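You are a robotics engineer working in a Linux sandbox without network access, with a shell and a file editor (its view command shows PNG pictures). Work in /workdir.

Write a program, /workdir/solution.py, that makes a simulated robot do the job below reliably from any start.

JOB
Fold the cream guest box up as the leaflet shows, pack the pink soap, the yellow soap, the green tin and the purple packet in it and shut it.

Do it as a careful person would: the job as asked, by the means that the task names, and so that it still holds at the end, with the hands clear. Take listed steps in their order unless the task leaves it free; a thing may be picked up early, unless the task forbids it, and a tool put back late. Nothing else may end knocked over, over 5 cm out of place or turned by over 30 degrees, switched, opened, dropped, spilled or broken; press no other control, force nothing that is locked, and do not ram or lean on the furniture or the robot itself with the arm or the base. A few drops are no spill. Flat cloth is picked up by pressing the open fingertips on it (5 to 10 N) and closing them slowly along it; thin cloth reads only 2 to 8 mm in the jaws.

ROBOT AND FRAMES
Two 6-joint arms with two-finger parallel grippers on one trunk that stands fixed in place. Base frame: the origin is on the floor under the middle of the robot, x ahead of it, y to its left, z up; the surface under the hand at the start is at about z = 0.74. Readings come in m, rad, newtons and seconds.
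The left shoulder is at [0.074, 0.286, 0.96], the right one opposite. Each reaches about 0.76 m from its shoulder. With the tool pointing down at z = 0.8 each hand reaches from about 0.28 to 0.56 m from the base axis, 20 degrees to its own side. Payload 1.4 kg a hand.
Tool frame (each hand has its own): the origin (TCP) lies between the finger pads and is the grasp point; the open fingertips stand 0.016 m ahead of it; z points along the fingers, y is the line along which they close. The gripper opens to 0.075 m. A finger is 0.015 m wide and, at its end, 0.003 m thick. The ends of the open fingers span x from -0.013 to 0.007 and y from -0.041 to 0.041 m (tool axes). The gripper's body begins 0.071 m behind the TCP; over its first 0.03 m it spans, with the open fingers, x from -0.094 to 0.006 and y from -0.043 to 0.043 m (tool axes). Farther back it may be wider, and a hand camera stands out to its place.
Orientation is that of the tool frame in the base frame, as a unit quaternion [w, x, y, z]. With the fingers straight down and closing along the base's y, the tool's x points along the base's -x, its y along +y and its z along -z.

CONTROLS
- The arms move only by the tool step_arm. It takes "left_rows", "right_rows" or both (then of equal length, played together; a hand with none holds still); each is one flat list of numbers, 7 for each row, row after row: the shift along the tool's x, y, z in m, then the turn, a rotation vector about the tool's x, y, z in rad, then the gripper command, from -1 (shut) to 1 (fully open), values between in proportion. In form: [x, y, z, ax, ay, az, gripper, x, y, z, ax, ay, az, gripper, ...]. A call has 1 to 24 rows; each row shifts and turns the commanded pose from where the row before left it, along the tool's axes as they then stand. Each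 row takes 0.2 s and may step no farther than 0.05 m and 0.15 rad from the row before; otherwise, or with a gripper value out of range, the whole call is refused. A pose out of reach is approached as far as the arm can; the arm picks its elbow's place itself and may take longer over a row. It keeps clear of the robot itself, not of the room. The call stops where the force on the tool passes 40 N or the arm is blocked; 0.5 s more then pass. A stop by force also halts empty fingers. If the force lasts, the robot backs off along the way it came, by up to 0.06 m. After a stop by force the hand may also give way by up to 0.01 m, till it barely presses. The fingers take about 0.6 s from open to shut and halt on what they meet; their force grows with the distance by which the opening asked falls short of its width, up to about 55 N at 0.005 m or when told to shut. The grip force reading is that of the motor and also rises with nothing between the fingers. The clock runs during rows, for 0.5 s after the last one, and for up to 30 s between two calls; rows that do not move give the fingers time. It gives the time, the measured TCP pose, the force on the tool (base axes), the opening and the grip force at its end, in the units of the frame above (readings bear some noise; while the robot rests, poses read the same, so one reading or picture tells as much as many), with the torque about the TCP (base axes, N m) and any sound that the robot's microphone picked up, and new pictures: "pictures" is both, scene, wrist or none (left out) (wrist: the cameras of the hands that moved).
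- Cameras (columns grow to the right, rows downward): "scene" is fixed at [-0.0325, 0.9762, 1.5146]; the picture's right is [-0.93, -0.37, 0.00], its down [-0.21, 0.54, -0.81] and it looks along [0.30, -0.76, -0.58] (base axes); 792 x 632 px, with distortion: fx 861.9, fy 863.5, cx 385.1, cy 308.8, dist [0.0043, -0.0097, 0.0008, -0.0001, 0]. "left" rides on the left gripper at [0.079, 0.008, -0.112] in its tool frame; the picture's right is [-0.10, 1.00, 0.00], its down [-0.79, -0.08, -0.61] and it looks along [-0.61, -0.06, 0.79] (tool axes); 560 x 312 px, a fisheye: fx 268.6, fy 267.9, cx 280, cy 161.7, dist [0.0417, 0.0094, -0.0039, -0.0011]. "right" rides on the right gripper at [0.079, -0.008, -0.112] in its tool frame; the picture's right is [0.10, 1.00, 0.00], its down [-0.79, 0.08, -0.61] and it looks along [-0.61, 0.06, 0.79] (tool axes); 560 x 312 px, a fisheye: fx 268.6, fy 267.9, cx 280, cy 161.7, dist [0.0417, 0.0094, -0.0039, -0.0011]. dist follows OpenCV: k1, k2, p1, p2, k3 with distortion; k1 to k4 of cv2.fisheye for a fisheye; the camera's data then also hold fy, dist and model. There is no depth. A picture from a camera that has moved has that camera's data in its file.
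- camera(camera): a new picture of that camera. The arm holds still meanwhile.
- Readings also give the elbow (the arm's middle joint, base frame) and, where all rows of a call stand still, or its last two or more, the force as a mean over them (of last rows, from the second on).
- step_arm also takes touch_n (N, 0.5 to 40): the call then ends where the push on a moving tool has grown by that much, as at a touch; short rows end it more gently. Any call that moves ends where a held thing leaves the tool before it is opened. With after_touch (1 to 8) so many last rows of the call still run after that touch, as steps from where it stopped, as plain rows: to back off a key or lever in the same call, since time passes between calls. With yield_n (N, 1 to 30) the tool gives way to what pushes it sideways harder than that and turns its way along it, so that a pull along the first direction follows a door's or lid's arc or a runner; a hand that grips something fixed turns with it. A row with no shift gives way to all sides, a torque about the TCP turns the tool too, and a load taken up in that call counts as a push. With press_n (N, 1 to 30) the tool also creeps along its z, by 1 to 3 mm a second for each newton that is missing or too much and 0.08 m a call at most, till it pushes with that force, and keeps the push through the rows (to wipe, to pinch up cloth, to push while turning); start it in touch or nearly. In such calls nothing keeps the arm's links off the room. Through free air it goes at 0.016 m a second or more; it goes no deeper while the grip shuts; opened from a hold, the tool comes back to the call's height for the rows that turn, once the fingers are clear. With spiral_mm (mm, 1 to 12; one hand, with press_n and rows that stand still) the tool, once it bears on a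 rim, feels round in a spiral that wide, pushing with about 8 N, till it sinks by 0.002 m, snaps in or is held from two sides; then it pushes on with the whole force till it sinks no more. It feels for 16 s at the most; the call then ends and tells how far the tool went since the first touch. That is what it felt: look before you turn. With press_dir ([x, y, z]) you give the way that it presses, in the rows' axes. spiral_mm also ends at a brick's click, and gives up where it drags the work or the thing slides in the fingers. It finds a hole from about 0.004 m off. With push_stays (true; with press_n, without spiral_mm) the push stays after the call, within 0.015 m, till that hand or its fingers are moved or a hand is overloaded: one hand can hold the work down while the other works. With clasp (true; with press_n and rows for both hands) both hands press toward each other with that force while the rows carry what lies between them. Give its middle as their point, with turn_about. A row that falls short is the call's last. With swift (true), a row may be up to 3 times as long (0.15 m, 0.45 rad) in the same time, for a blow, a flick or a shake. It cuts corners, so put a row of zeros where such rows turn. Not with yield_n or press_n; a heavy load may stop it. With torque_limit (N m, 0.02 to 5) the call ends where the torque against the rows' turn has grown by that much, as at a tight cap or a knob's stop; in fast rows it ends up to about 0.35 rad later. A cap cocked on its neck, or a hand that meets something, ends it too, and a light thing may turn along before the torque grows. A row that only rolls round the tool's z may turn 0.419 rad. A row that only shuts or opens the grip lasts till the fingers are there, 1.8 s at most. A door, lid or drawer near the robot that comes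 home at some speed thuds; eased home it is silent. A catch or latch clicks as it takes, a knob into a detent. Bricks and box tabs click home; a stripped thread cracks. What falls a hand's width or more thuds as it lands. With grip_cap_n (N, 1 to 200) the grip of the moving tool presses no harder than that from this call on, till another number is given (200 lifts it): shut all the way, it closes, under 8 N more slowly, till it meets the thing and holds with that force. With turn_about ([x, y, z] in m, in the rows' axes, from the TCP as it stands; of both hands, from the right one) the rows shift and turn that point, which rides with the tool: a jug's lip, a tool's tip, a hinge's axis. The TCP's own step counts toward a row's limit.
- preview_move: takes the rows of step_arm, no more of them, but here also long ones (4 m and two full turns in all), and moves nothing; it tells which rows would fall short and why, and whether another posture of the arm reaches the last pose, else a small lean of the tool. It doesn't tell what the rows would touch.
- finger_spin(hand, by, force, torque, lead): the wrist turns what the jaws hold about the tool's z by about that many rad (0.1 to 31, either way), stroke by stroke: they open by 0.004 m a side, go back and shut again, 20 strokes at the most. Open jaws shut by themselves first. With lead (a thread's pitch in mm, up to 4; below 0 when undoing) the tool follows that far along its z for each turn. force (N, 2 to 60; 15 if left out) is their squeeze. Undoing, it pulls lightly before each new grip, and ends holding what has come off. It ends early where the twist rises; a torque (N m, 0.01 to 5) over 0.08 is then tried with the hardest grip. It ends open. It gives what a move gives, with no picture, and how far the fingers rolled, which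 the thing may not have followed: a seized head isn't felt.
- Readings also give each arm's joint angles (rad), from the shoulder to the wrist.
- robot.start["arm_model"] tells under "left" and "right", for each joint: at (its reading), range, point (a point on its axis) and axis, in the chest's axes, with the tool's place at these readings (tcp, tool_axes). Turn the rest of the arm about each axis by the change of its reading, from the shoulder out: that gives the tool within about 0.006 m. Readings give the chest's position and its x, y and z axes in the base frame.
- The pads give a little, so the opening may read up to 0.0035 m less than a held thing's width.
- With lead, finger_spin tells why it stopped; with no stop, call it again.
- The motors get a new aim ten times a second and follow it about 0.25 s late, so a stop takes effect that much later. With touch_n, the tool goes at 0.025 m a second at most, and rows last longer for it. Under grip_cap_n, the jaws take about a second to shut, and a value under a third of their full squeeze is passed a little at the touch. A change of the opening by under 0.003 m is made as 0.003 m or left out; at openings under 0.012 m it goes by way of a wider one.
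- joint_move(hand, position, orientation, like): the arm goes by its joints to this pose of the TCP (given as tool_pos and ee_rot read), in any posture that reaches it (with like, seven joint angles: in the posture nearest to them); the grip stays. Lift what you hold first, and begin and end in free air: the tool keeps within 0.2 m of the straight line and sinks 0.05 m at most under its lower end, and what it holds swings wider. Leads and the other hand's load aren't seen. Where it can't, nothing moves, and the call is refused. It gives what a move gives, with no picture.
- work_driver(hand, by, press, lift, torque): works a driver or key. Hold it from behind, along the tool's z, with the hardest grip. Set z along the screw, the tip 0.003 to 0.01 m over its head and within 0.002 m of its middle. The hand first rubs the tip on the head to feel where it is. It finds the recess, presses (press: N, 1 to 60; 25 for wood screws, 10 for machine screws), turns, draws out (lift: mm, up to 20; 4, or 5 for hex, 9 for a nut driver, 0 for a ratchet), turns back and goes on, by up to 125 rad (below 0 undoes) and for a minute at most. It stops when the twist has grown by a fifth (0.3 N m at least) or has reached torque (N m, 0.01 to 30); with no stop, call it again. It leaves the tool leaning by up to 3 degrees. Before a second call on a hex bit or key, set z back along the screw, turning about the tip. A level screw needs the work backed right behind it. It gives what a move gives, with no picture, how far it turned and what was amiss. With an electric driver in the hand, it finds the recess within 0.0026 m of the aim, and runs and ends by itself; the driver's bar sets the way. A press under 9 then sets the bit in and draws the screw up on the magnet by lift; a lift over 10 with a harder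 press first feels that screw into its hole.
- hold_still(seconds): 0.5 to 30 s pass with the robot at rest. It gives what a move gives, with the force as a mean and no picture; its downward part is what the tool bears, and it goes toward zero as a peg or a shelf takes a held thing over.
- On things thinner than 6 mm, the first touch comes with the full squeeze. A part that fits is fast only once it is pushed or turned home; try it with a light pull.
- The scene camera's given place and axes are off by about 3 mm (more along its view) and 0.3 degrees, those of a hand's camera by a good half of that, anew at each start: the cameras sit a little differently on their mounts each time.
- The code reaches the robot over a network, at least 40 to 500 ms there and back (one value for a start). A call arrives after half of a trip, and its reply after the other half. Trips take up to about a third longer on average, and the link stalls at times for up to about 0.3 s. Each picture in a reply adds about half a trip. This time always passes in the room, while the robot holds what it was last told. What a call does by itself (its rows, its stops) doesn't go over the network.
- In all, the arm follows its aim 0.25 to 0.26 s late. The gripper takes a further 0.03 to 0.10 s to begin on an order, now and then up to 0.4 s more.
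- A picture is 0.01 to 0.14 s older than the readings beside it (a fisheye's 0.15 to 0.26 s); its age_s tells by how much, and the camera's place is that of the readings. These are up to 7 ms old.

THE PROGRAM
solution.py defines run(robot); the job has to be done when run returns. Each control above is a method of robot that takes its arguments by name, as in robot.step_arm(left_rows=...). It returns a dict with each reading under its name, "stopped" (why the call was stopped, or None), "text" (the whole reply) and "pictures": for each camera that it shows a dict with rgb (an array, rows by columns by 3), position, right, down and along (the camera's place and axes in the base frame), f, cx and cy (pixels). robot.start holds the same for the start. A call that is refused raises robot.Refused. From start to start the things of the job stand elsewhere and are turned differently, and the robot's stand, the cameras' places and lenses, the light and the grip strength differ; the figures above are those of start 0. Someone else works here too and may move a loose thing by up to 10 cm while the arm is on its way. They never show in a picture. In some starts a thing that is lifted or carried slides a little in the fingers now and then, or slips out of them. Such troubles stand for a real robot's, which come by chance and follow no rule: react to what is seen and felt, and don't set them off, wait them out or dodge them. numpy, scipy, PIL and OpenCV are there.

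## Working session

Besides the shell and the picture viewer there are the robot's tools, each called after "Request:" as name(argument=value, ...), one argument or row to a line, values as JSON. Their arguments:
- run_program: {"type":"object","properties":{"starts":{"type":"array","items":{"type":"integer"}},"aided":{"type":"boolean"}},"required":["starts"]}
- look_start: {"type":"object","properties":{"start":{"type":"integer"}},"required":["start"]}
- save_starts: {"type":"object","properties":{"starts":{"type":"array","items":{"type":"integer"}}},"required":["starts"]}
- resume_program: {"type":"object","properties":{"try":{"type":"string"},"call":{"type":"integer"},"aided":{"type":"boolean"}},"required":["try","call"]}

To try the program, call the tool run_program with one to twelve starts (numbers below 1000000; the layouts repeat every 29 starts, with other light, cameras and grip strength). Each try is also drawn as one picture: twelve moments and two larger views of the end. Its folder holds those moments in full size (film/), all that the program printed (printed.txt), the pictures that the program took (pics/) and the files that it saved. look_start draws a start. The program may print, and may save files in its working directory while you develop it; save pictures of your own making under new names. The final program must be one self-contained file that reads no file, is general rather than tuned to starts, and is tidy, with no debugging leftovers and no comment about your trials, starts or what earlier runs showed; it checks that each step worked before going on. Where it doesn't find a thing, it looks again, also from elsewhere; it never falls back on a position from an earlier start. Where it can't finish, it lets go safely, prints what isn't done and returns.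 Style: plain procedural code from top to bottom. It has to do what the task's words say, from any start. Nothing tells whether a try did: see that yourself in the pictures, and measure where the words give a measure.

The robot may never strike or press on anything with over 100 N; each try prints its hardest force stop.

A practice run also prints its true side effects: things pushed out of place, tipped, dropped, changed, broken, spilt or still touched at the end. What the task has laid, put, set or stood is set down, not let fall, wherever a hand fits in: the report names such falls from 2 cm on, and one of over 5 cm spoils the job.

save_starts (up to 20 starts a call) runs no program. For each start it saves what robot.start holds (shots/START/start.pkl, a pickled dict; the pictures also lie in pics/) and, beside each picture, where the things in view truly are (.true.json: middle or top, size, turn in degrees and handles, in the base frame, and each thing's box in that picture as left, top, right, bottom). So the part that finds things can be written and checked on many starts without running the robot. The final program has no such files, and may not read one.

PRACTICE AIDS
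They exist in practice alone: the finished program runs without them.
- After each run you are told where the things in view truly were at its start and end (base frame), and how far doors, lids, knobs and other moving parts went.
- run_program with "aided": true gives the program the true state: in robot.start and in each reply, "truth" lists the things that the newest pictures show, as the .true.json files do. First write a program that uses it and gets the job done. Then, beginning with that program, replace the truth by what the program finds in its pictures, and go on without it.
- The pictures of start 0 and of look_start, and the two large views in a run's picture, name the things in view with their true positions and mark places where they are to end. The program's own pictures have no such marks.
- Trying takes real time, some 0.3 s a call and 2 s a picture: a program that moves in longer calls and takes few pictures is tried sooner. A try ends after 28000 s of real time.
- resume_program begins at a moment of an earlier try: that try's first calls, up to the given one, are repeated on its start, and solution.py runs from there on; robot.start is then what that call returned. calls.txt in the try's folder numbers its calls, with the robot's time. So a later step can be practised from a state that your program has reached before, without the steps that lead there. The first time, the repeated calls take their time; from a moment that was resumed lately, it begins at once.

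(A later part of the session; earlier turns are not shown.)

```bash
cd /workdir && grep -h -B4 -E ' scoop .*/([1-5][0-9]|[3-9]) ' runs/064_start*/log.txt | grep -E 'LOOK|scoop' | awk '/LOOK/{l=$NF; n=0; next} {n++; if(n==2) a=$4" "$7" "$8; if(n==3) print l, a, "->", $4,$5,$6,$7,$8}' | cut -c1-130; git -C /workdir log --oneline 2>/dev/null | head -3
```

```text
LS=13(14) l:-120.4,-0.4,1.5   -> l:-100.6,-0.3,29.6 F0,1,-1 g4.6/8 box14,1,1 LS=35
LS=49(52) l:-108.2,0.3,18.4   -> l:-93.2,0.2,28.3 F0,-0,3 g3.6/6 box10,2,1 LS=63
LS=50(52) l:-109.9,0.8,17.9 box-3,0,-0  -> l:-96.0,-0.6,28.1 F1,-1,-1 g2.0/54 box-3,0,-0 LS=76
lfe=0(-11) l:124.5,0.8,3.5 box-3,2,-0 RS=14 -> l:89.9,-0.5,32.2 F1,-1,0 g0.0/40 box-12,2,-0 
lfe=0(-11) l:125.2,0.8,4.9 box-7,5,-2 RS=12 -> l:89.0,-0.3,32.3 F-1,1,-1 g0.0/41 box-10,-14,7 
lfe=0(-11) l:125.1,-0.7,5.0 box-6,5,-2  -> l:90.7,-1.6,34.3 F-2,1,0 g0.0/41 box-9,-0,1 RS=13
lfe=0(-11) l:123.7,1.0,2.2 box-2,2,0  -> l:87.2,2.2,35.5 F0,0,1 g2.1/53 box-10,2,0 RS=77
lfe=0(-11) l:109.4,0.9,17.1   -> l:89.0,0.1,25.0 F-0,1,-0 g2.1/53 RS=85 
IW=4(1) r:1.5,-143.8,2.6   -> r:1.6,-130.9,26.3 F1,-1,1 g4.0/6 FW=9 WT=24
lw=15(0) l:-111.7,185.0,-4.2 box3,2,0 lw=-1 -> l:-83.3,186.0,23.5 F0,-1,0 g0.0/41 box4,2,0 
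lw=22(-1) l:-108.8,185.5,-2.7 box6,1,1 BW=2 -> l:-80.6,185.1,20.8 F2,1,0 g0.0/41 box6,1,1 BW=1
lw=24(19) l:-108.1,183.9,-3.9 box3,1,1 lw=16 -> l:-85.7,182.5,21.2 F1,-1,-0 g4.4/7 box5,-2,-2 BW=4
lw=51(49) l:-100.5,178.2,11.9 box3,1,-0  -> l:-86.8,179.5,21.0 F1,0,0 g2.0/53 box3,1,-0 lw=76
rw=26(26) l:108.3,177.5,1.1   -> l:88.1,177.2,19.6 F-2,-1,0 g3.2/8 IW=97 rw=74
rw=52(53) l:99.3,178.3,12.6   -> l:86.0,178.9,20.8 F-1,0,1 g2.0/53 rw=80 
fl=19 l:-1.2,252.4,2.1   -> l:-0.1,240.3,19.5 F-1,0,1 g4.3/7 LID=3 fl=41
LS=17(18) l:-116.5,0.7,2.8   -> l:-95.8,-2.5,28.6 F-0,0,1 g2.0/50 box13,-3,0 LS=50
LS=54(53) l:-107.6,2.0,20.4 box3,0,0  -> l:-92.9,1.2,29.7 F-0,-0,1 g3.9/9 box11,0,1 LS=65
LS=54(53) l:-109.9,1.2,19.7   -> l:-94.1,1.8,27.3 F-0,-0,0 g2.0/58 LS=79 
RS=17(18) l:120.2,0.7,0.5   -> l:89.0,0.3,32.2 F-1,0,-0 g3.9/9 box-7,-1,-1 RS=73
RS=48(48) l:111.0,-1.1,15.6   -> l:89.1,-1.1,26.2 F-1,1,-0 g2.0/58 RS=82 
IW=3(-1) r:-3.1,-167.4,1.3 box2,-1,0  -> r:-2.8,-147.5,15.3 F-1,-4,1 g2.3/58 box2,-1,0 WT=15
IW=0(-0) r:1.8,-147.5,2.7 box2,-1,0  -> r:1.9,-134.9,28.2 F0,-2,2 g3.9/7 box2,-0,0 FW=9
LS=18(18) l:-115.2,-0.8,0.8   -> l:-102.0,-0.3,25.5 F1,0,0 g0.0/42 box7,1,1 LS=14
LS=12(14) l:-119.3,-0.1,-0.3   -> l:-103.6,-1.4,28.3 F0,-0,1 g0.0/41 box8,0,0 
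LS=17(17) l:-115.8,-1.5,1.3 LS=18  -> l:-100.8,0.1,24.6 F0,-0,0 g0.0/41 box15,2,2 
LS=19(19) l:-115.6,-0.5,1.5   -> l:-101.0,-0.8,24.9 F-1,1,2 g3.8/6 box17,1,1 LS=25
LS=26(24) l:-114.7,0.3,7.2 box2,-0,1  -> l:-102.4,1.1,24.5 F0,-1,1 g0.0/41 box10,1,1 LS=21
LS=21(21) l:-116.5,0.2,3.7   -> l:-101.7,1.6,26.6 F-0,-0,0 g0.0/41 box9,2,1 LS=19
LS=19(19) l:-116.0,0.7,2.0   -> l:-97.9,2.9,27.9 F0,1,-0 g1.9/53 box13,1,1 LS=47
LS=17(18) l:-117.6,0.8,0.7   -> l:-102.3,0.5,25.9 F0,0,-0 g2.0/58 box19,-0,1 LS=26
LS=16(17) l:-117.8,0.7,1.0   -> l:-102.9,-0.1,25.6 F1,-1,0 g2.0/58 box18,-2,-0 LS=24
LS=16(17) l:-116.2,1.1,1.1 box2,0,0  -> l:-103.9,1.2,23.9 F0,1,0 g4.4/8 box16,-3,-1 LS=20
LS=16(17) l:-116.7,1.9,0.7   -> l:-103.5,0.3,24.4 F0,-0,0 g0.0/45 box14,1,1 LS=14
LS=13(14) l:-118.5,2.5,0.9   -> l:-104.5,-0.2,27.2 F0,-0,0 g0.0/45 box9,-0,-0 
LS=12(13) l:-119.5,2.8,0.9   -> l:-104.8,0.5,27.3 F1,0,0 g0.0/44 box10,-1,1 LS=12
LS=16(18) l:-116.9,2.4,1.1 box1,2,0  -> l:-102.9,0.2,25.4 F-0,1,-0 g0.0/45 box15,2,1 LS=15
RS=16(17) l:121.3,1.1,2.3 box2,2,-0  -> l:96.1,0.6,31.6 F0,0,1 g4.2/8 box-12,4,-1 LS=2
RS=42(43) l:110.3,-0.8,15.6 box-1,3,-0  -> l:89.4,-0.1,31.8 F1,-1,5 g1.9/52 box-15,2,-0 RS=60
RS=49(48) l:110.4,1.1,17.6   -> l:89.1,-0.8,30.4 F-1,-0,1 g2.0/52 box-4,-2,-0 RS=78
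rfe=0(-11) l:-124.9,-0.0,3.2 box2,-4,0 LS=11 -> l:-87.7,-0.0,32.8 F0,-0,0 g0.0/36 box6,-2,1 
rfe=0(-11) l:-124.2,-2.1,3.9 box2,-3,0  -> l:-88.7,1.2,34.7 F1,-0,0 g0.0/40 box8,-7,-3 
rfe=0(-11) l:-123.3,-0.6,6.0 box0,-3,-0  -> l:-84.1,-0.4,31.3 F1,-1,1 g2.5/34 box12,-3,-0 LS=78
rfe=0(-11) l:-110.4,-1.7,19.5 box0,-5,-1  -> l:-93.8,-0.7,30.2 F0,-1,2 g2.0/52 box1,-5,-1 LS=79
IW=3(1) r:-0.2,-148.7,2.3 box-0,-2,-0  -> r:1.2,-129.5,28.3 F0,-1,2 g2.2/52 FW=7 WT=32
lw=55(55) l:-97.6,177.9,13.2 box-2,-4,-1  -> l:-77.0,179.1,24.6 F0,1,3 g2.0/52 box8,-2,-1 lw=77
lw=59(59) l:-97.3,178.6,14.5 box-1,-5,0  -> l:-81.6,177.7,22.7 F3,2,-1 g2.0/52 box-0,-6,0 lw=84
lw=62(63) l:-95.4,177.3,14.8 box-4,-4,-1  -> l:-83.0,177.8,19.0 F1,1,1 g2.0/52 box-3,-3,-1 lw=87
lw=63(65) l:-96.1,180.3,16.1 box-3,-4,0  -> l:-82.4,177.7,19.0 F0,1,0 g2.0/51 box-3,-6,-1 lw=88
lw=65(65) l:-94.8,177.9,17.1 box-3,-5,-0  -> l:-81.9,178.0,20.8 F0,0,-0 g2.0/52 box-3,-3,-0 lw=89
lw=64(65) l:-96.9,178.3,16.6 box-3,-4,-0  -> l:-82.9,177.3,18.0 F1,0,0 g2.0/52 box-4,-3,-0 lw=89
LS=17(18) l:-119.4,1.6,0.5 box3,-1,0  -> l:-92.3,0.0,31.2 F1,-0,1 g2.1/54 box12,-3,0 LS=62
LS=53(54) l:-108.3,2.0,18.9   -> l:-92.9,0.1,29.5 F0,-0,-1 g3.8/6 box13,-3,1 LS=64
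LS=57(54) l:-108.4,0.5,20.9   -> l:-90.4,1.5,29.6 F1,0,1 g2.0/55 box3,3,-0 LS=81
lfe=0(-6) l:121.7,0.5,0.7   -> l:83.8,1.6,32.5 F-1,-1,2 g2.1/55 box-11,2,-0 RS=78
lfe=0(-6) l:108.8,1.2,18.1   -> l:90.1,-1.7,29.6 F-2,1,2 g2.0/55 RS=84 
IW=1 r:-1.1,-144.6,0.8   -> r:-1.5,-132.0,23.4 F1,-0,0 g4.3/6 box-1,3,1 FW=11
lw=13(12) l:-110.5,183.4,-0.2   -> l:-96.5,182.3,19.8 F-0,1,-0 g4.5/12 lw=48 
lw=47(47) l:-98.7,183.0,7.7   -> l:-86.7,182.8,17.4 F-1,0,0 g2.0/56 lw=71 
rw=18(19) l:112.4,180.4,3.7   -> l:90.2,181.9,24.7 F-1,0,1 g0.0/39  
rw=18(19) l:113.0,181.1,3.6   -> l:93.1,180.5,26.3 F-1,-0,0 g0.0/42  
rw=17(18) l:113.9,180.7,2.6 box-3,0,1  -> l:93.6,181.3,25.4 F-1,-0,-1 g0.0/42 box-3,0,1 
rw=18(18) l:113.0,181.0,3.8   -> l:93.4,181.5,26.6 F-1,0,-1 g0.0/42  
rw=18(18) l:113.5,179.8,4.1   -> l:93.8,181.1,27.4 F-1,0,0 g0.0/42 rw=16 
rw=16(16) l:114.0,181.7,3.0   -> l:95.3,180.1,26.8 F3,-0,-0 g0.0/40 rw=18 
rw=17(18) l:113.3,181.4,3.4   -> l:94.8,181.7,25.9 F-1,0,0 g0.0/43  
rw=18(18) l:113.6,179.8,3.6   -> l:93.3,181.8,26.4 F-1,-1,0 g0.0/42 rw=16 
LS=18(18) l:-114.9,-0.2,2.3   -> l:-98.7,-2.6,26.5 F0,1,1 g4.0/7 box12,1,0 LS=40
LS=43(44) l:-109.9,0.6,15.2   -> l:-95.5,-0.9,27.1 F1,-0,-0 g0.0/40 box20,1,2 LS=39
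LS=39(39) l:-110.3,0.5,13.6   -> l:-95.2,-1.3,29.7 F1,-1,0 g2.0/52 box8,-3,-1 LS=61
LS=47(48) l:-109.8,0.2,17.0   -> l:-94.7,0.0,26.9 F0,-1,1 g2.0/52 box-0,3,-0 LS=72
lfe=0(-6) l:120.3,0.7,0.2 box-2,2,-1  -> l:83.5,0.7,29.1 F-1,1,2 g2.4/52 box-13,0,0 RS=75
lfe=0(-6) l:108.6,-1.1,21.0   -> l:91.0,-1.5,28.6 F-1,0,0 g2.0/52 RS=82 
IW=4(1) r:-0.5,-161.6,1.0   -> r:-1.4,-147.0,15.4 F1,-2,-1 g4.0/6 FW=3 WT=14
IW=4(0) r:3.0,-141.5,2.8 box1,5,0  -> r:3.4,-127.4,31.0 F0,0,-0 g2.0/52 box1,6,0 FW=9
IW=18(1) r:0.6,-124.6,29.7   -> r:-0.1,-127.2,27.1 F2,0,-0 g2.0/52 WT=44 IW=-3
```

```bash
cd /workdir && awk '/^def scoop/,/^def check_grip/' runs/062_start29/solution.py; awk '/^def turn_up/,/^def stand_up/' runs/062_start29/solution.py;  grep -h -E 'LOOK|scoop|turn_up' runs/062_start*/log.txt | awk '/LOOK/{l=$6; n=0; next} {n++; if(n==2) a=$4" "$7" "$8; if(n==3) b=$4" "$5" "$6" "$7" "$8; if(n==4) print l, a, "->", b, "=>", $4,$6,$7,$8}' | cut -c1-170
```

```text
def scoop(hand, flap, fold, lean, R):
    """Slip the outer finger under a flap's raised edge and grip its faces; tell how far from the hinge."""
    def under(clear, height):
        return beside(flap, edge[0] + (height - edge[1]) * np.tan(np.radians(lean)) + clear, height)

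    def closed(lifted, gap):
        return to(beside(flap, *(flap.length * cos_sin(lifted) - bite * cos_sin(90 - lean) + [0, HALF])), gap=gap)

    arms[hand].finger = flap.outer_finger
    edge = flap.length * cos_sin(fold) + HALF * cos_sin(fold - 90) + [0, HALF]
    bite = np.clip((edge[1] - 2) / cos_sin(lean)[0], 4, 14)
    low = max(2, edge[1] - bite * cos_sin(lean)[0])
    touching = max(7, bite / np.tan(np.radians(max(30, fold + lean))))
    travel(hand, under(7, edge[1] + 30), R, max(26, touching + 18))
    move(hand, to(under(7, low + 8)), speed=20)
    move(hand, to(under(7, low + 3)), to(under(-2, low)), WAIT, speed=5)
    move(hand, to(gap=touching), WAIT, WAIT, closed((fold + 90 - lean) / 2, 0.4 * touching), closed(90 - lean, 0),
         WAIT, WAIT, WAIT)
    check_grip(hand, flap.name)
    return flap.length - bite


def check_grip(hand, name):
def turn_up(flap):
    """Take a slightly raised flap by its faces and turn it past upright."""
    def held(fold, force=0):
        return to(on_flap(flap, fold, radius), leaning(flap, 90 - fold), 0, (0, 0, -force))

    arms['left'].finger = flap.outer_finger
    lean = free_lean(flap, beside(flap, flap.length + 14, 25), 36, box.pose)
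    beyond = -free_lean(flap, beside(flap, -15, 25), -20, box.pose)
    radius = scoop('left', flap, box.folds[flap.name], lean, leaning(flap, lean))
    move('left', *[held(fold, fold / 150) for fold in np.linspace(90 - lean, 90 + beyond, 9)[1:]], WAIT)
    move('left', held(90 + 0.6 * beyond), held(90 + 0.3 * beyond), held(90), to(beside(flap, 27, radius), gap=36),
         WAIT, to(beside(flap, 27, 58)))


def stand_up(flap):
LS=17(19) l:-119.5,-1.3,1.9   -> l:-96.9,-0.7,29.1 F0,-0,-0 g3.8/20 box11,1,0 LS=50 => l:-73.3,-1.7,30.4 g2.7/14 box9,1,0 LS=105
RS=17(18) l:122.5,-0.8,1.7   -> l:89.5,2.4,30.3 F2,-1,-0 g4.6/12 box-10,4,-1 RS=69 => l:75.6,0.2,29.9 g4.6/12 box-11,2,-2 RS=97
FW=98(89) l:-109.4,176.4,3.5 lw=18  -> l:-91.5,177.3,21.5 F-1,1,1 g2.2/54 box3,0,-0 lw=63 => l:-73.4,177.1,24.2 g1.9/55 box3,0,-0 lw=110
lfe=99(90) l:110.8,177.7,1.6 box2,-2,-1 rw=18 -> l:88.7,177.8,23.8 F1,0,0 g2.2/55 rw=75  => l:75.7,177.3,23.1 g1.9/55 rw=109 
lfe=100(90) l:0.8,253.5,2.8   -> l:0.7,242.3,20.0 F0,1,1 g2.7/14 LID=2 fl=49 => l:1.3,223.8,24.5 g2.7/13 fl=108 
LS=15(18) l:-119.3,-0.5,2.4   -> l:-95.2,-1.3,31.4 F0,-0,-1 g3.2/14 box12,-2,1 LS=48 => l:-72.8,-1.2,31.3 g3.2/14 box12,-2,1 LS=102
RS=16(18) l:128.7,-0.0,7.4 box1,2,0 RS=12 -> l:88.0,0.5,31.2 F2,-0,-1 g0.0/39 box-7,-0,1 RS=13 => was the right side
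RS=25(26) l:120.6,0.3,2.6   -> l:88.9,1.6,25.6 F2,-0,-0 g5.1/8 box-5,3,-0 RS=76 => l:78.8,1.1,27.3 g5.2/8 box-6,3,-0 RS=99
RS=18(19) l:117.1,0.9,1.4   -> l:101.1,0.3,23.3 F-0,0,-0 g5.1/13 box-9,-2,1 RS=37 => l:77.3,1.0,28.4 g4.8/12 box-12,-1,1 RS=96
LS=20(20) l:-123.1,-2.3,2.0 LS=16  -> l:-82.9,-1.2,29.7 F-0,-0,4 g2.2/50 box8,-1,0 LS=87 => l:-73.2,-0.6,29.7 g1.9/51 box8,-1,0 LS=108
RS=13(16) l:122.3,0.9,1.8   -> l:81.8,0.8,32.9 F1,-0,1 g2.2/52 box-10,0,-0 RS=81 => l:69.4,0.6,31.6 g2.2/51 box-9,-0,-0 RS=105
LS=17(18) l:-120.6,0.2,2.3 box3,-2,1  -> l:-87.2,0.6,34.4 F-1,-0,0 g2.2/50 box10,-1,-0 LS=75 => l:-73.2,0.2,30.3 g2.1/51 box8,-2,-0 LS=106
LS=13(12) l:-128.1,0.4,2.8   -> l:-102.9,-1.2,28.7 F1,0,0 g2.3/52 box8,-3,-2 LS=46 => l:-71.4,-1.6,35.4 g2.3/52 box10,-2,-1 LS=104
RS=19(18) l:124.4,-0.2,2.2   -> l:89.4,2.2,30.9 F1,0,2 g2.0/52 box-4,3,-0 RS=77 => l:74.4,2.6,30.3 g2.0/52 box-4,3,-0 RS=109
```

```bash
cd /workdir && grep -h -A2 -E ' scoop .*/([3-9]|1[0-9]) ' runs/064_start*/log.txt | cut -c1-120 | head -60
```

```text
238 . scoop l:-100.6,-0.3,29.6 F0,1,-1 g4.6/8 box14,1,1 LS=35
241 . turn_up l:-68.5,-0.6,35.2 F-0,0,2 g2.0/53 box12,-0,0 LS=103
243 . turn_up l:-110.4,0.2,59.6 F3,1,-1 g35.9/0 box13,-0,0 LS=52
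--
256 . scoop l:-93.2,0.2,28.3 F0,-0,3 g3.6/6 box10,2,1 LS=63
257 . grip_upri l:-87.9,0.3,31.2 F-3,0,2 g4.2/8 box9,2,1 LS=76
260 . slide_by_ l:-131.4,-141.2,35.9 F-1,-0,1 g4.2/8 box-38,-122,12 
--
680 . scoop r:1.6,-130.9,26.3 F1,-1,1 g4.0/6  FW=9 WT=24 IW=11
682 . raise_fro r:1.6,-122.4,34.1 F-2,-4,2 g4.2/7  FW=7 WT=43 IW=16
684 . raise_fro r:2.1,-103.0,39.8 F0,-1,1 g2.1/53  WT=77
--
844 . scoop l:-85.7,182.5,21.2 F1,-1,-0 g4.4/7 box5,-2,-2 BW=4 LID=0 lw=58
847 . turn_up l:-75.0,182.7,20.6 F-1,2,2 g4.7/9 box5,-2,-2 BW=-0 lw=98
849 . turn_up l:-108.9,178.2,59.2 F1,1,-1 g36.1/0 box5,-2,-2 lw=49
--
943 . scoop l:88.1,177.2,19.6 F-2,-1,0 g3.2/8  IW=97 rw=74
945 . turn_up l:78.3,176.6,19.9 F3,-0,-0 g3.4/8  rw=104
948 . turn_up l:108.5,177.8,58.9 F0,0,-0 g36.1/0  rw=53
--
1023 . scoop l:-0.1,240.3,19.5 F-1,0,1 g4.3/7  LID=3 fl=41
1025 . turn_up l:0.9,225.9,21.2 F3,-0,1 g4.3/6  LID=1 fl=101
1028 . turn_up l:2.8,256.3,59.3 F-0,0,-1 g36.0/0  fl=51
--
186 . scoop l:-92.9,1.2,29.7 F-0,-0,1 g3.9/9 box11,0,1 LS=65
187 . grip_upri l:-88.1,1.4,31.8 F-2,0,0 g3.9/8 box11,0,0 LS=76
189 . slide_by_ l:-149.9,-42.7,36.0 F2,-0,-1 g3.5/8 box-54,-34,6 
--
284 . scoop l:89.0,0.3,32.2 F-1,0,-0 g3.9/9 box-7,-1,-1 RS=73
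287 . turn_up l:77.2,-0.3,30.7 F-1,1,3 g4.3/12 box-8,-1,-1 RS=96
289 . turn_up l:114.4,-1.6,56.9 F-0,0,-1 g36.3/0 box-8,-2,-1 RS=48
--
582 . scoop r:1.9,-134.9,28.2 F0,-2,2 g3.9/7 box2,-0,0 FW=9 WT=21 IW=10
584 . raise_fro r:1.9,-125.6,38.5 F-1,-4,2 g3.9/9 box2,-0,0 WT=36 IW=16
585 . raise_fro r:2.5,-107.9,45.0 F1,1,2 g3.5/6 box2,-0,0 WT=65
--
264 . scoop l:-101.0,-0.8,24.9 F-1,1,2 g3.8/6 box17,1,1 LS=25
264    !! ['stopped in row 8 (left hand): the held thing left the tool; the commanded pose is now the measured one']
267 . turn_up l:-76.9,-0.9,25.2 F2,1,0 g0.0/41 box29,1,1 
--
220 . scoop l:-103.9,1.2,23.9 F0,1,0 g4.4/8 box16,-3,-1 LS=20
220    !! ['stopped in row 8 (left hand): the held thing left the tool; the commanded pose is now the measured one']
224 . turn_up l:-75.6,0.7,26.1 F-1,3,0 g0.0/44 box33,-5,0 LS=17
--
193 . scoop l:96.1,0.6,31.6 F0,0,1 g4.2/8 box-12,4,-1 LS=2 RS=49
195 . turn_up l:77.1,-1.8,32.1 F2,0,1 g5.3/14 box-15,1,-1 RS=87
197 . turn_up l:113.3,1.0,59.2 F-0,1,-2 g35.9/0 box-16,2,-1 RS=43
--
777 . scoop l:-88.3,179.5,20.1 F1,-0,-1 g4.3/6 box3,-6,-0 lw=54
779 . turn_up l:-71.1,180.8,21.0 F-0,-0,2 g2.0/52 box4,-4,-0 lw=109
782 . turn_up l:-109.8,177.6,57.1 F-0,-1,-2 g36.0/0 box3,-5,-0 lw=55
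--
168 . scoop l:-92.9,0.1,29.5 F0,-0,-1 g3.8/6 box13,-3,1 LS=64
169 . grip_upri l:-88.8,0.2,31.7 F-1,-0,2 g4.1/8 box13,-3,0 LS=72
172 . slide_by_ l:-81.4,42.8,35.7 F-1,-3,-1 g4.1/8 box1,-9,-30 
--
535 . scoop r:-1.5,-132.0,23.4 F1,-0,0 g4.3/6 box-1,3,1 FW=11 WT=21 IW=8
537 . raise_fro r:-1.4,-124.3,31.9 F-1,-4,1 g4.8/8 box-1,3,1 WT=35 IW=14
538 . raise_fro r:-0.7,-108.5,38.3 F-1,-3,2 g4.5/6 box-1,3,1 WT=64
--
```

```bash
cd /workdir && for s in 60 63 66 69 70 72 77; do echo == $s; grep -E ' pin | pinch_up .*F[-0-9]+,[-0-9]+,(2[0-9]|3[0-9]) g[0-9.]+/[0-3] ' runs/064_start$s/log.txt | grep -v '=' | awk '{printf "%s %s %s | ", substr($3,1,4),$4,$5} END {print ""}' | cut -c1-700; done;  awk '$1>=690 && $1<=740' runs/064_start72/log.txt | cut -c1-125
```

```text
== 60
pin l:-13.0,49.7,11.0 F0,-0,1 | pin l:-13.0,49.4,5.8 F-0,0,9 | pin l:0.7,51.3,11.3 F1,0,1 | pin l:-0.0,51.7,4.5 F2,0,11 | pin l:-0.3,52.2,12.8 F1,-0,1 | pin l:-0.3,51.7,4.0 F-0,1,11 | pinc l:-85.3,-1.2,0.7 F-2,-0,26 | pinc l:-80.9,-3.4,3.7 F0,-1,26 | pin r:70.6,-137.6,10.9 F0,1,0 | pin r:70.7,-138.7,-0.5 F2,1,15 | pinc l:81.5,-0.7,5.5 F1,-0,28 | pin r:-30.0,-139.3,11.6 F-1,-0,1 | pin r:-31.5,-137.6,2.0 F-1,-1,15 | pin r:69.0,-138.5,10.7 F-1,-1,2 | pin r:69.0,-138.3,-0.4 F1,1,15 | pinc l:-14.0,-100.8,6.5 F-2,1,27 | pin l:-21.0,16.1,10.6 F0,-0,0 | pin l:-20.1,16.1,4.1 F-0,0,27 | pin r:9.4,22.5,12.9 F0,1,1 | pin r:7.3,26.1,5.5 F-3,2,21 | pinc l:-70.2,188.8,2.2 F-0,-0,26 | pinc l:76.4,179.8,3.0 
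== 63
pin l:0.9,51.6,13.0 F-3,-1,1 | pin l:-1.4,50.8,2.0 F1,1,10 | pinc l:-82.3,-0.1,2.4 F-0,0,25 | pin r:70.2,-137.4,11.8 F2,0,0 | pin r:69.3,-138.1,1.7 F2,-1,15 | pinc l:81.6,-1.7,2.2 F-1,-0,24 | pin r:-29.2,-138.9,10.9 F-1,-3,2 | pin r:-28.1,-137.6,2.8 F-2,-0,16 | pin r:66.0,-145.1,3.2 F-2,-2,2 | pin r:65.5,-142.5,0.7 F1,0,16 | pinc l:-16.4,-100.0,3.5 F-1,1,26 | pinc l:-16.5,-100.7,3.4 F-0,-0,24 | pin l:-22.9,14.6,13.9 F0,0,1 | pin l:-21.4,16.8,2.5 F1,-0,24 | 
== 66
pin l:-3.5,49.9,12.9 F0,0,0 | pin l:-2.9,49.0,2.2 F-2,-1,10 | pinc l:-86.5,-2.2,-0.4 F-1,-0,25 | pinc l:-85.9,-3.3,-1.7 F-3,0,27 | 
== 69
pin l:-0.3,53.1,12.0 F2,-3,-0 | pin l:-0.8,52.9,2.0 F0,0,8 | pinc l:-82.3,1.6,2.1 F-0,-0,28 | pinc l:-82.1,3.6,0.9 F-0,-0,26 | 
== 70
pin l:0.8,54.3,11.6 F-2,-1,0 | pin l:0.7,54.6,2.1 F-1,0,10 | pinc l:85.2,-2.2,1.9 F1,1,24 | pinc l:81.6,-2.9,2.5 F0,-1,23 | pinc l:84.4,-0.3,1.8 F-0,0,25 | pin r:-29.1,-139.7,11.0 F1,0,0 | pin r:-26.9,-139.6,3.4 F-3,-3,17 | pinc l:-85.0,-1.0,1.9 F2,-0,23 | pinc l:-85.9,-1.4,2.8 F0,0,26 | pinc l:-83.6,-2.2,2.3 F1,1,23 | pin r:65.2,-146.4,4.2 F0,-0,1 | pin r:69.2,-143.0,3.4 F-2,-1,19 | pin r:-30.5,-143.0,5.3 F-0,1,1 | pin r:-26.9,-140.3,3.2 F-4,-4,20 | pinc l:-19.2,-102.9,2.3 F-1,-1,23 | pinc l:-17.7,-100.3,1.6 F1,-2,25 | pin l:-23.5,14.5,13.0 F-2,-0,1 | pin l:-22.8,15.1,3.4 F-0,0,22 | pin r:9.4,21.9,13.8 F3,3,-1 | pinc l:-76.1,184.9,3.3 F-1,-0,28 | 
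== 72
pinc l:-81.0,2.1,3.1 F0,0,26 | pin r:67.9,-138.0,13.4 F-2,-0,0 | pin r:67.5,-139.7,-2.3 F-1,0,13 | pinc l:79.6,-0.3,3.9 F1,-0,27 | pin r:-31.0,-139.6,11.2 F0,-0,2 | pin r:-28.9,-141.6,-1.5 F-2,0,15 | pin r:68.1,-137.9,13.2 F0,0,0 | pin r:67.0,-140.2,-2.4 F-0,1,13 | pinc l:-14.2,-99.8,4.0 F-0,2,28 | pin l:-22.5,16.2,12.3 F-1,-0,1 | pin l:-21.6,17.0,3.2 F-0,2,26 | pin r:7.4,22.4,11.8 F-1,-1,2 | pinc l:-77.1,183.2,1.2 F-1,-0,25 | pinc l:-76.9,184.4,2.3 F-1,-1,26 | pinc l:78.3,182.8,3.8 F-0,1,26 | 
== 77
pin l:0.5,50.5,12.6 F-5,1,1 | pin l:0.1,52.6,2.0 F-4,-0,9 | pinc l:-82.0,-2.9,1.4 F-1,1,25 | pin r:70.8,-137.5,12.8 F1,0,1 | pin r:70.5,-138.7,2.9 F0,-1,14 | pinc l:81.9,-1.1,1.2 F1,0,24 | pin r:-29.7,-139.8,11.6 F-1,-1,2 | pin r:-29.8,-138.7,2.3 F-2,-2,18 | pin r:64.7,-145.6,3.1 F-2,-0,1 | pin r:67.0,-143.7,1.8 F-4,-1,18 | pinc l:-16.3,-102.2,2.9 F-1,2,27 | pin l:-19.5,14.9,12.9 F0,0,0 | pin l:-20.1,15.5,1.2 F0,-0,22 | 
690 LOOK30 376,147,-2 e-1.7,-3.0,-0.0 262/0.67/8  WT=88(81) IW=91(98) lw=99(96)
695 LOOK31 373,144,-2 e0.5,0.7,0.5 256/0.73/99  WT=88(81) IW=91(98) rw=0(0)
700 . pinch_up l:77.3,181.5,12.1 F1,-0,1 g46.1/0  
703 . pinch_up l:78.3,182.8,3.8 F-0,1,26 g35.8/1  
705 . pinch_up l:77.0,182.6,2.8 F3,-0,26 g35.1/16  
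708 . pinch_up l:74.5,182.0,0.5 F1,-1,25 g32.8/4  rw=43
709 . pinch_up l:75.1,181.4,1.8 F-2,-0,26 g34.3/12  rw=19
711 . pinch_up l:82.3,181.5,33.2 F1,-0,-0 g44.2/0  
714 LOOK32 374,144,-2 e0.1,0.0,1.4 266/0.68/15  WT=88(81) IW=91(98) rw=18(19)
719 . scoop l:122.9,180.0,11.2 F-3,-0,-0 g30.7/0  
721 . scoop l:112.4,180.4,3.7 F1,-0,-1 g30.7/0  
724 . scoop l:90.2,181.9,24.7 F-1,0,1 g0.0/39  
724 PRINT turn_up was stopped: the right lid wing is not between the fingers
726 . let_go l:102.9,180.9,71.9 F-3,1,-1 g14.0/0  
728 LOOK33 373,145,-2 e0.6,-0.4,1.4 256/0.67/20  WT=88(81) IW=91(98) rw=18(19)
734 . scoop l:124.7,180.8,14.2 F0,-0,-0 g30.5/0  
736 . scoop l:113.0,181.1,3.6 F0,-1,0 g30.5/0  
738 . scoop l:93.1,180.5,26.3 F-1,-0,0 g0.0/42  
738 PRINT turn_up was stopped: the right lid wing is not between the fingers
```

```bash
cd /workdir && grep -n -B14 -A3 'pin r:66.0,-145.1' runs/064_start63/log.txt | cut -c1-150; awk '$1>=504' runs/064_start63/log.txt | cut -c1-150 | head -75
```

```text
77-322 . overbend l:65.6,-2.4,17.2 F6,-2,13 g25.0/0  RS=142 rfe=-10 rbe=-10
78-339 . overbend l:98.8,1.3,60.1 F0,0,-1 g25.0/0  RS=87
79-341 LOOK14 371,143,-2 e1.2,-0.3,0.0 536/0.74/33  RS=86(87) rfe=0(-10) rbe=0(-10)
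80-348 LOOK15 372,143,-2 e1.1,-0.0,-0.1 502/0.82/8  rfe=-11(-10) rbe=-11(-10)
81-357 . twist_ear l:80.9,-106.8,21.1 F1,-1,1 g2.0/58  RS=90 rfe=8
82-362 . twist_ear l:63.4,-28.0,20.8 F2,-2,1 g2.0/57  rfe=147
83-377 . twist_ear l:40.9,-66.9,74.1 F-0,1,0 g17.9/0  RS=87 rfe=87
84-379 LOOK16 371,143,-2 e1.2,-0.5,-0.0 497/0.77/7  rfe=85(87)
85-389 . twist_ear l:80.9,103.7,22.8 F5,-1,-0 g2.0/58  RS=90 rbe=8
86-394 . twist_ear l:63.4,27.8,22.1 F2,-1,0 g2.0/58  rbe=146
87-409 . twist_ear l:46.1,63.8,74.0 F-0,0,-2 g17.9/0  RS=87 rbe=87
88-411 LOOK17 371,143,-2 e1.4,-0.2,-0.1 530/0.79/26  rbe=88(87)
89-416 . unpin r:-25.8,-132.3,8.7 F-1,-3,9 g14.0/0  
90-420 . unpin r:-29.1,-141.6,10.2 F1,-1,2 g16.0/0 box1,-2,-0 
91:425 . pin r:66.0,-145.1,3.2 F-2,-2,2 g0.0/45 box1,-2,-0 
92-428 . pin r:65.5,-142.5,0.7 F1,0,16 g0.0/44 box1,-2,-0 
93-429 LOOK18 370,140,-2 e1.2,0.8,0.0 527/0.72/5  lfe=-7(-1) lbe=-4(-1)
94-439 . twist_ear l:-83.2,97.0,20.4 F-1,0,-0 g2.0/58  LS=90 lbe=8
504 MARK fold_front call 277
509 LOOK21 372,138,-2 e-0.2,0.4,0.1 591/0.76/51  WT=2(-0)
514 . pinch_up l:-17.9,-95.3,13.5 F-1,2,1 g60.1/0  
517 . pinch_up l:-16.4,-100.0,3.5 F-1,1,26 g49.9/0  
519 . pinch_up l:-16.0,-99.5,3.1 F-2,-1,24 g49.5/23  
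522 . pinch_up l:-18.4,-98.8,3.4 F-0,-3,23 g44.9/0  WT=8
523 . pinch_up l:-16.5,-100.7,3.4 F-0,-0,24 g45.2/0  
525 . pinch_up l:-16.9,-102.7,32.5 F1,-0,-2 g58.5/0  
528 LOOK22 371,138,-2 e1.5,-0.4,0.1 584/0.77/68  WT=5(8)
533 . pin l:-22.9,14.6,13.9 F0,0,1 g0.0/44  
535 . pin l:-21.4,16.8,2.5 F1,-0,24 g0.0/44  
537 LOOK23 371,139,-2 e2.1,-1.2,0.3 608/0.74/39  FW=-1(0) WT=5(8) IW=3(-1)
546 . scoop r:-3.2,-168.8,2.6 F-1,-3,4 g28.1/0 box2,-1,0 
548 . scoop r:-3.1,-167.4,1.3 F-7,-17,18 g28.1/0 box2,-1,0 
550 . scoop r:-2.8,-147.5,15.3 F-1,-4,1 g2.3/58 box2,-1,0 WT=15 IW=5
550    !! ['stopped in row 6 (right hand): the held thing left the tool; the commanded pose is now the measured one']
555 . raise_fro r:-0.6,-112.0,37.2 F1,0,-1 g0.0/45 box2,-0,0 WT=8 IW=-0
556 . raise_fro r:1.0,-91.2,40.7 F-3,-5,0 g0.0/44 box2,-0,0 
559 . raise_fro r:5.7,-37.5,96.3 F-1,-2,1 g0.0/44 box2,-0,0 
560 . raise_fro r:-2.0,-98.9,64.6 F-1,-0,0 g0.0/45 box2,-0,0 
562 . raise_fro r:1.8,-98.7,86.4 F3,5,-0 g19.9/0 box2,-0,0 
564 LOOK24 371,140,-2 e2.1,-1.1,0.1 631/0.77/39  FW=-1(0) WT=10(8) IW=0(-0)
575 . scoop r:0.4,-159.3,10.2 F-1,-1,1 g28.1/0 box2,-1,0 
576 . scoop r:1.8,-147.5,2.7 F-0,-3,3 g28.1/0 box2,-1,0 
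576    !! ['stopped in row 6 (right hand): the held thing left the tool; the commanded pose is now the measured one']
582 . scoop r:1.9,-134.9,28.2 F0,-2,2 g3.9/7 box2,-0,0 FW=9 WT=21 IW=10
584 . raise_fro r:1.9,-125.6,38.5 F-1,-4,2 g3.9/9 box2,-0,0 WT=36 IW=16
585 . raise_fro r:2.5,-107.9,45.0 F1,1,2 g3.5/6 box2,-0,0 WT=65
588 . raise_fro r:2.8,-78.0,75.9 F-3,-9,-4 g2.0/58 box2,-0,0 FW=74 WT=18 IW=-2
589 . raise_fro r:3.7,-96.4,66.5 F3,2,0 g2.0/58 box2,-0,0 FW=46 WT=38 IW=6
590 . raise_fro r:-0.2,-98.8,90.4 F1,-0,-2 g19.9/0 box2,-0,0 FW=35 WT=31
593 LOOK25 371,141,-2 e1.9,-1.5,0.0 649/0.75/11  FW=34(35) WT=29(31) IW=9(4)
602 . push_fron r:-11.9,-123.0,54.5 F-0,-1,2 g41.7/0  
606 . push_fron r:-10.6,-37.0,41.7 F-0,-0,6 g45.2/2  LS=88 lfe=97 rfe=90 FW=90 WT=83 IW=14
607 . press_inn r:-10.6,-38.7,32.7 F0,2,6 g45.2/2  LS=91 RS=90 lfe=94 WT=98 IW=16
608 . press_inn r:-10.4,-41.2,28.7 F-1,-1,7 g41.3/1  IW=24
610 . press_inn r:-10.2,-45.5,24.0 F-1,-0,7 g37.4/1  lfe=92 IW=40
610 . press_inn r:-10.7,-46.5,13.7 F2,3,3 g33.9/2  IW=55
612 . lock_fron r:-10.7,-54.5,17.1 F-0,-5,0 g28.9/3  lfe=90 WT=96 IW=46
612    !! ['stopped in row 2 (right hand): the held thing left the tool; the commanded pose is now the measured one']
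616 . lock_fron r:-10.3,-59.0,16.8 F-1,-2,-1 g20.7/12  IW=58
617 . lock_fron r:-10.1,-59.5,17.1 F-1,-2,4 g18.7/21  LS=89 WT=89 IW=69
618 . lock_fron r:-10.3,-60.3,16.8 F-0,-1,4 g16.8/38  WT=81 IW=81
620 . lock_fron r:-10.7,-62.2,17.3 F-1,-1,5 g12.9/28  RS=88 WT=71 IW=99
621 . lock_fron r:-10.7,-64.2,17.4 F0,2,1 g8.6/34  WT=69 IW=111
625 . lock_fron r:-13.2,-63.1,15.2 F-2,-0,25 g8.6/33  
627 . lock_fron r:-6.0,-57.0,17.7 F-1,-1,2 g29.6/0  FW=86 WT=67 IW=79
629 . lock_fron r:-9.0,-63.3,85.1 F-0,-1,-2 g29.6/0  LS=85 lfe=86 rfe=87 FW=53 WT=55 IW=63
631 LOOK26 372,141,-2 e0.5,0.0,0.1 610/0.74/29  FW=50(52) WT=48(55) IW=72(63)
642 . push_fron r:-8.6,-69.5,25.0 F1,-5,1 g72.2/1  lfe=89 rfe=89 FW=88
644 . push_fron r:-16.5,-82.5,10.2 F0,0,-0 g44.1/1  lfe=86 rfe=87 FW=51
644    !! ['stopped in row 6 (right hand): the held thing left the tool; the commanded pose is now the measured one']
649 . press_inn r:-15.2,-49.1,20.9 F2,3,4 g37.1/48 box1,4,0 LS=90 RS=90 lfe=91 rfe=92 FW=56 WT=26 IW=99
650 . press_inn r:-15.2,-48.9,19.7 F-3,2,4 g36.7/48 box1,4,0 lfe=103 rfe=104 FW=59 WT=25
651 . press_inn r:-15.4,-48.4,19.5 F1,7,11 g36.7/48 box1,4,0 
651 . press_inn r:-15.3,-48.2,19.0 F0,5,11 g37.1/48 box1,4,0 
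653 . lock_fron r:-15.2,-64.9,19.7 F-3,-5,3 g37.1/48 box1,4,0 lfe=106
654 . lock_fron r:-14.7,-65.8,19.8 F-0,1,4 g37.1/48 box1,4,0 
655 . lock_fron r:-14.1,-66.7,19.2 F-1,-3,4 g37.1/47 box1,4,0 lfe=99 rfe=99
656 . lock_fron r:-14.3,-66.6,19.5 F0,2,2 g37.1/48 box1,4,0 lfe=96 rfe=96
658 . lock_fron r:-14.2,-66.9,19.4 F-0,1,3 g37.1/48 box1,4,0 lfe=94 rfe=94
659 . lock_fron r:-14.2,-67.1,19.2 F0,1,2 g37.1/48 box1,4,0 lfe=93 rfe=92
659 PRINT lock_front was stopped: the double wall did not close
662 . let_go r:-29.4,-72.3,55.7 F2,3,-0 g51.1/0 box1,4,0 LS=84 RS=87 lfe=87 rfe=87 FW=52 WT=41 IW=64
665 LOOK27 373,146,-2 e1.1,-0.9,0.0 642/0.78/35  FW=50(52) WT=39(41) IW=66(64)
678 . push_fron r:-10.7,-70.7,27.3 F-1,-4,-2 g71.8/1  lfe=89 rfe=89 FW=87
680 . push_fron r:-18.3,-88.8,9.4 F2,1,1 g43.7/0  lfe=87 rfe=87 FW=44 WT=52
682 . press_inn r:-19.7,-78.5,10.0 F-1,-3,2 g38.2/0  lfe=85 FW=12 WT=57 IW=78
684 . lock_fron r:-18.1,-91.1,11.0 F-2,-6,2 g30.0/2  FW=21 IW=64
684    !! ['stopped in row 3 (right hand): the held thing left the tool; the commanded pose is now the measured one']
688 . lock_fron r:-18.4,-95.0,15.1 F-1,-6,5 g21.5/4 box1,-3,0 FW=28 WT=54 IW=47
688    !! ['stopped in row 2 (right hand): the held thing left the tool; the commanded pose is now the measured one']
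692 . lock_fron r:-19.0,-100.3,17.1 F1,-2,6 g17.5/4 box-2,-8,0 FW=30 IW=41
692    !! ['stopped in row 2 (right hand): the held thing left the tool; the commanded pose is now the measured one']
696 . lock_fron r:-20.7,-106.3,20.4 F-1,-6,7 g12.5/4 box-3,-13,0 FW=35 WT=50 IW=33
```

```bash
cd /workdir && awk '$1>=516 && $1<=640' runs/064_start77/log.txt | cut -c1-140 | head -50; for s in 60 70 72; do echo == $s; sed -n '/push_fron/,/MARK fold_lid/p' runs/064_start$s/log.txt | cut -c1-110; done
```

```text
516 MARK fold_front call 288
522 LOOK22 379,188,1 e-0.9,2.3,-0.1 655/0.75/58  WT=1(-0)
526 . pinch_up l:-16.2,-95.6,10.4 F1,-1,1 g60.0/0 box-1,2,-0 
530 . pinch_up l:-16.3,-102.2,2.9 F-1,2,27 g49.2/0  
531 . pinch_up l:-16.1,-101.7,2.8 F1,-2,24 g48.8/13  
534 . pinch_up l:-18.4,-100.3,2.6 F-1,-5,21 g46.4/0  WT=30 IW=14
535 . pinch_up l:-16.9,-102.3,3.2 F0,-1,24 g48.0/8  WT=16 IW=5
537 . pinch_up l:-16.2,-101.9,31.1 F-1,1,-1 g58.0/0  WT=11 IW=1
540 LOOK23 381,188,1 e-2.5,1.9,-0.0 643/0.74/65  WT=10(11)
545 . pin l:-19.5,14.9,12.9 F0,0,0 g0.0/41 box-2,2,-0 
548 . pin l:-20.1,15.5,1.2 F0,-0,22 g0.0/40 box-2,2,-0 
550 LOOK24 378,188,0 e-0.1,1.3,0.3 655/0.76/50  FW=1(0) WT=5(11) IW=4(1)
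559 . scoop r:-2.7,-167.1,3.6 F-2,-1,3 g28.4/0  
561 . scoop r:-0.5,-161.6,1.0 F-3,-8,8 g28.4/0  
564 . scoop r:-1.4,-147.0,15.4 F1,-2,-1 g4.0/6  FW=3 WT=14 IW=2
564    !! ['stopped in row 6 (left hand): the force on the tool passed its limit at 40 N (the readings are from after the stop); the command
566 PRINT raise_front was stopped: stopped in row 6 (left hand): the force on the tool passed its limit at 40 N (the readings are from after
568 . let_go r:-17.7,-153.1,67.6 F2,1,-0 g14.0/0 box-0,2,0 FW=0 WT=11 IW=0
572 LOOK25 378,188,1 e0.2,2.7,0.0 651/0.76/52  FW=1(0) WT=7(11) IW=4(0)
582 . scoop r:2.3,-158.3,10.8 F-2,-3,2 g28.0/0 box0,3,0 
584 . scoop r:3.0,-141.5,2.8 F-1,-1,1 g28.0/0 box1,5,0 
584    !! ['stopped in row 6 (right hand): the held thing left the tool; the commanded pose is now the measured one']
588 . scoop r:3.4,-127.4,31.0 F0,0,-0 g2.0/52 box1,6,0 FW=9 WT=26 IW=13
590 . raise_fro r:3.7,-111.4,41.3 F0,-1,2 g2.0/52 box1,9,0 FW=14 WT=43 IW=15
591 . raise_fro r:2.4,-92.3,42.6 F-2,-5,1 g2.0/52 box0,13,0 FW=13 WT=70
594 . raise_fro r:1.6,-76.2,76.9 F5,1,-0 g2.0/52 box0,12,0 FW=57 WT=31 IW=-2 BW=4
595 . raise_fro r:0.5,-95.1,64.9 F1,4,0 g2.0/52 box-3,7,0 FW=37 WT=45 IW=4 BW=2
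597 . raise_fro r:-1.6,-101.0,87.6 F-3,-4,-1 g20.0/0 box-3,17,0 FW=26 WT=34 IW=1 BW=-0
599 LOOK26 375,202,1 e0.8,2.4,-0.6 661/0.75/32  FW=24(26) WT=35(34) IW=1(1)
609 . push_fron r:-9.3,-131.9,44.1 F-2,-3,-0 g42.0/0 box1,2,-1 
613 . push_fron r:-22.7,-54.2,20.5 F-2,-3,4 g44.8/0 box3,76,-4 
615 . press_inn r:-26.3,-97.8,1.7 F-3,-6,0 g28.0/0 box3,76,-4 
615    !! ['right hand OOR: row 3 (row 3: the arm would meet the other arm; short by 0.008 m and 0.035 rad)']
616 . lock_fron r:-14.4,-69.0,10.4 F3,5,1 g30.8/0 box3,78,-4 WT=54 IW=5
618 . lock_fron r:-13.7,-68.7,10.2 F2,1,0 g21.6/0 box3,78,-4 WT=48
619 . lock_fron r:-13.1,-70.1,10.1 F0,2,1 g16.4/0 box3,78,-4 WT=43 IW=3
620 . lock_fron r:-11.4,-70.0,10.9 F2,2,-0 g13.6/0 box3,78,-4 WT=36
621 . lock_fron r:-11.1,-71.6,11.0 F2,2,-0 g8.8/0 box3,79,-4 
622 . lock_fron r:-11.3,-72.8,11.4 F1,2,0 g6.0/0 box3,79,-4 
622    !! ['right hand OOR: row 8 (row 8: the arm would meet the other arm; short by 0.022 m and 0.052 rad)']
625 . lock_fron r:-18.4,-79.5,1.8 F-1,-0,14 g0.0/10 box3,79,-4 
627 . lock_fron r:-8.9,-69.6,14.6 F-1,-1,0 g30.0/0 box3,80,-4 FW=22 WT=45
628 . lock_fron r:-3.9,-63.9,106.2 F-0,0,-1 g30.0/0 box3,80,-4 WT=34
631 LOOK27 375,281,-2 e1.3,1.9,-0.4 113/0.18/3 491/0.68/14  FW=21(22) WT=33(34) IW=3(1)
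== 60
702 . push_fron r:-10.4,-120.3,55.5 F0,-1,2 g42.4/0 box1,-2,-0 
706 . push_fron r:-10.2,-40.1,38.0 F-1,-1,4 g42.6/1 box1,-2,-0 LS=90 RS=90 lfe=90 rfe=95 FW=91 WT=93 IW=13
707 . press_inn r:-11.8,-42.2,32.1 F-1,-2,8 g42.6/1 box1,-2,-0 WT=98 IW=21
708 . press_inn r:-10.6,-45.3,24.7 F-1,-0,6 g39.9/1 box1,-2,-0 rfe=93 IW=39
709 . press_inn r:-12.1,-48.2,15.2 F3,5,4 g34.5/1 box1,-2,-0 IW=55
711 . lock_fron r:-11.4,-57.4,14.9 F-1,-3,2 g29.5/4 box1,-2,-0 rfe=90 WT=97 IW=50
712 . lock_fron r:-11.3,-60.1,15.0 F0,-1,2 g23.0/6 box1,-2,-0 WT=94 IW=61
712    !! ['stopped in row 3 (right hand): the held thing left the tool; the commanded pose is now the measure
716 . lock_fron r:-10.6,-63.4,15.1 F-1,-2,2 g15.6/4 box1,-2,1 LS=88 RS=88 FW=89 WT=75 IW=95
716    !! ['stopped in row 3 (right hand): the held thing left the tool; the commanded pose is now the measure
720 . lock_fron r:-9.8,-62.4,14.8 F-1,-1,-0 g14.0/0  WT=70 IW=106
720    !! ['stopped in row 3 (right hand): the held thing left the tool; the commanded pose is now the measure
725 . lock_fron r:-8.6,-64.6,13.9 F-1,-0,-2 g9.4/3  WT=72 IW=108
726 . lock_fron r:-8.3,-65.1,14.0 F1,1,1 g8.8/19  
726    !! ['heard: click, click']
730 . lock_fron r:-11.8,-62.1,5.9 F-1,1,21 g9.2/12  FW=90 WT=80 IW=100
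732 . lock_fron r:-8.9,-68.6,7.5 F-1,-2,1 g29.4/0  
733 . lock_fron r:-8.8,-63.5,84.0 F1,-1,-1 g29.5/0  
736 LOOK31 373,150,1 e0.4,-0.0,0.7 539/0.68/7  lfe=82(90) rfe=83(90) FW=87(89) WT=82(80) IW=89(99)
745 . unpin l:-20.3,8.6,6.3 F-2,-1,7 g14.0/0  
748 . unpin l:-10.1,17.1,13.5 F0,0,-0 g16.0/0  
751 MARK fold_lid call 415
== 70
670 . push_fron r:-9.6,-123.2,52.9 F0,-2,2 g41.6/0 box-0,-3,-0 
673 . push_fron r:-9.0,-41.2,38.0 F0,-2,5 g45.0/0 box-0,-3,-0 LS=89 lfe=96 rfe=91 FW=91 WT=91 IW=11
675 . press_inn r:-9.2,-43.1,31.9 F-2,-2,9 g42.2/1 box-0,-3,-0 LS=91 RS=90 lfe=94 WT=98 IW=16
676 . press_inn r:-8.4,-45.4,28.0 F-2,-0,8 g39.5/1 box-0,-3,-0 IW=27
677 . press_inn r:-9.2,-47.8,15.0 F0,2,4 g36.7/1 box-0,-3,-0 lfe=92 IW=51
678 . lock_fron r:-11.7,-55.3,15.2 F-2,-2,1 g30.4/2 box-0,-3,-0 lfe=90 rfe=90 WT=97 IW=44
680 . lock_fron r:-11.3,-59.4,14.9 F-0,-0,2 g21.2/11 box-0,-3,-0 IW=56
681 . lock_fron r:-11.1,-60.3,14.8 F-0,-1,3 g19.6/28 box-0,-3,-0 WT=91 IW=65
682 . lock_fron r:-11.5,-61.3,15.1 F-1,-3,4 g16.8/30 box-0,-3,-0 LS=88 WT=81 IW=81
682    !! ['stopped in row 3 (right hand): the held thing left the tool; the commanded pose is now the measure
686 . lock_fron r:-11.7,-65.6,14.7 F-0,-1,-2 g9.4/6 box-0,-3,-0 WT=74 IW=106
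687 . lock_fron r:-11.8,-65.4,14.8 F-1,-3,0 g8.8/32 box-0,-3,-0 
691 . lock_fron r:-11.6,-67.1,15.3 F-1,-1,25 g8.8/32 box-0,-3,-0 
693 . lock_fron r:-10.6,-64.9,3.3 F-0,-1,2 g29.8/0 box-0,-3,-0 WT=76 IW=103
695 . lock_fron r:-9.1,-60.9,85.8 F3,4,-0 g29.8/0 box-0,-3,-0 
697 LOOK30 374,147,-2 e-1.2,-1.9,-0.3 562/0.70/13  RS=84(89) lfe=81(90) rfe=83(90) FW=87(89) WT=85(77) IW=98(1
705 . unpin l:-26.9,7.6,6.1 F-1,-1,10 g13.8/0  WT=78 IW=101
708 . unpin l:-22.0,16.5,11.7 F1,0,-0 g16.0/0  
711 MARK fold_lid call 403
== 72
555 . push_fron r:-10.8,-126.5,53.2 F-1,-1,2 g42.1/0  
558 . push_fron r:-8.5,-37.1,38.9 F-0,-0,4 g42.4/2  LS=88 lfe=89 FW=84 WT=86 IW=12
560 . press_inn r:-8.7,-38.5,32.2 F-0,0,6 g42.6/2  LS=90 WT=94 IW=16
562 . press_inn r:-7.4,-39.6,30.4 F-0,2,6 g39.9/1  IW=21
562 . press_inn r:-7.7,-42.9,21.6 F-0,1,5 g39.8/2  rfe=89 FW=86 WT=88 IW=47
563 . press_inn r:-8.3,-48.7,10.4 F0,4,4 g30.8/2  RS=90 FW=88 WT=98 IW=59
565 . lock_fron r:-9.3,-53.7,15.3 F-2,-6,1 g28.1/3  WT=94 IW=47
566 . lock_fron r:-8.6,-57.0,15.5 F1,-0,2 g20.9/4  FW=90 WT=96 IW=56
568 . lock_fron r:-8.6,-58.0,15.5 F1,-0,1 g19.0/17  IW=59
569 . lock_fron r:-8.9,-58.5,15.5 F-1,-1,2 g17.6/31  WT=91 IW=66
570 . lock_fron r:-9.3,-59.3,15.8 F-1,-1,4 g15.5/33  WT=82 IW=80
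572 . lock_fron r:-9.1,-60.8,15.8 F-1,-2,4 g12.0/32  LS=88 WT=71 IW=100
576 . lock_fron r:-11.3,-59.4,0.2 F1,0,16 g13.9/9  FW=89
578 . lock_fron r:-10.0,-64.9,2.4 F0,-0,-0 g30.5/0  RS=88 WT=75 IW=104
580 . lock_fron r:-8.6,-63.5,85.0 F-2,-1,-1 g30.5/0  
582 LOOK24 372,145,-2 e-1.1,1.4,0.6 342/0.40/0 509/0.66/17  FW=90(89) WT=96(77) IW=90(102)
601 . unpin l:-25.9,8.6,5.8 F-0,-1,7 g13.7/0  WT=78 IW=101
604 . unpin l:-21.0,16.9,13.4 F0,0,-1 g16.0/0  
606 MARK fold_lid call 339
```

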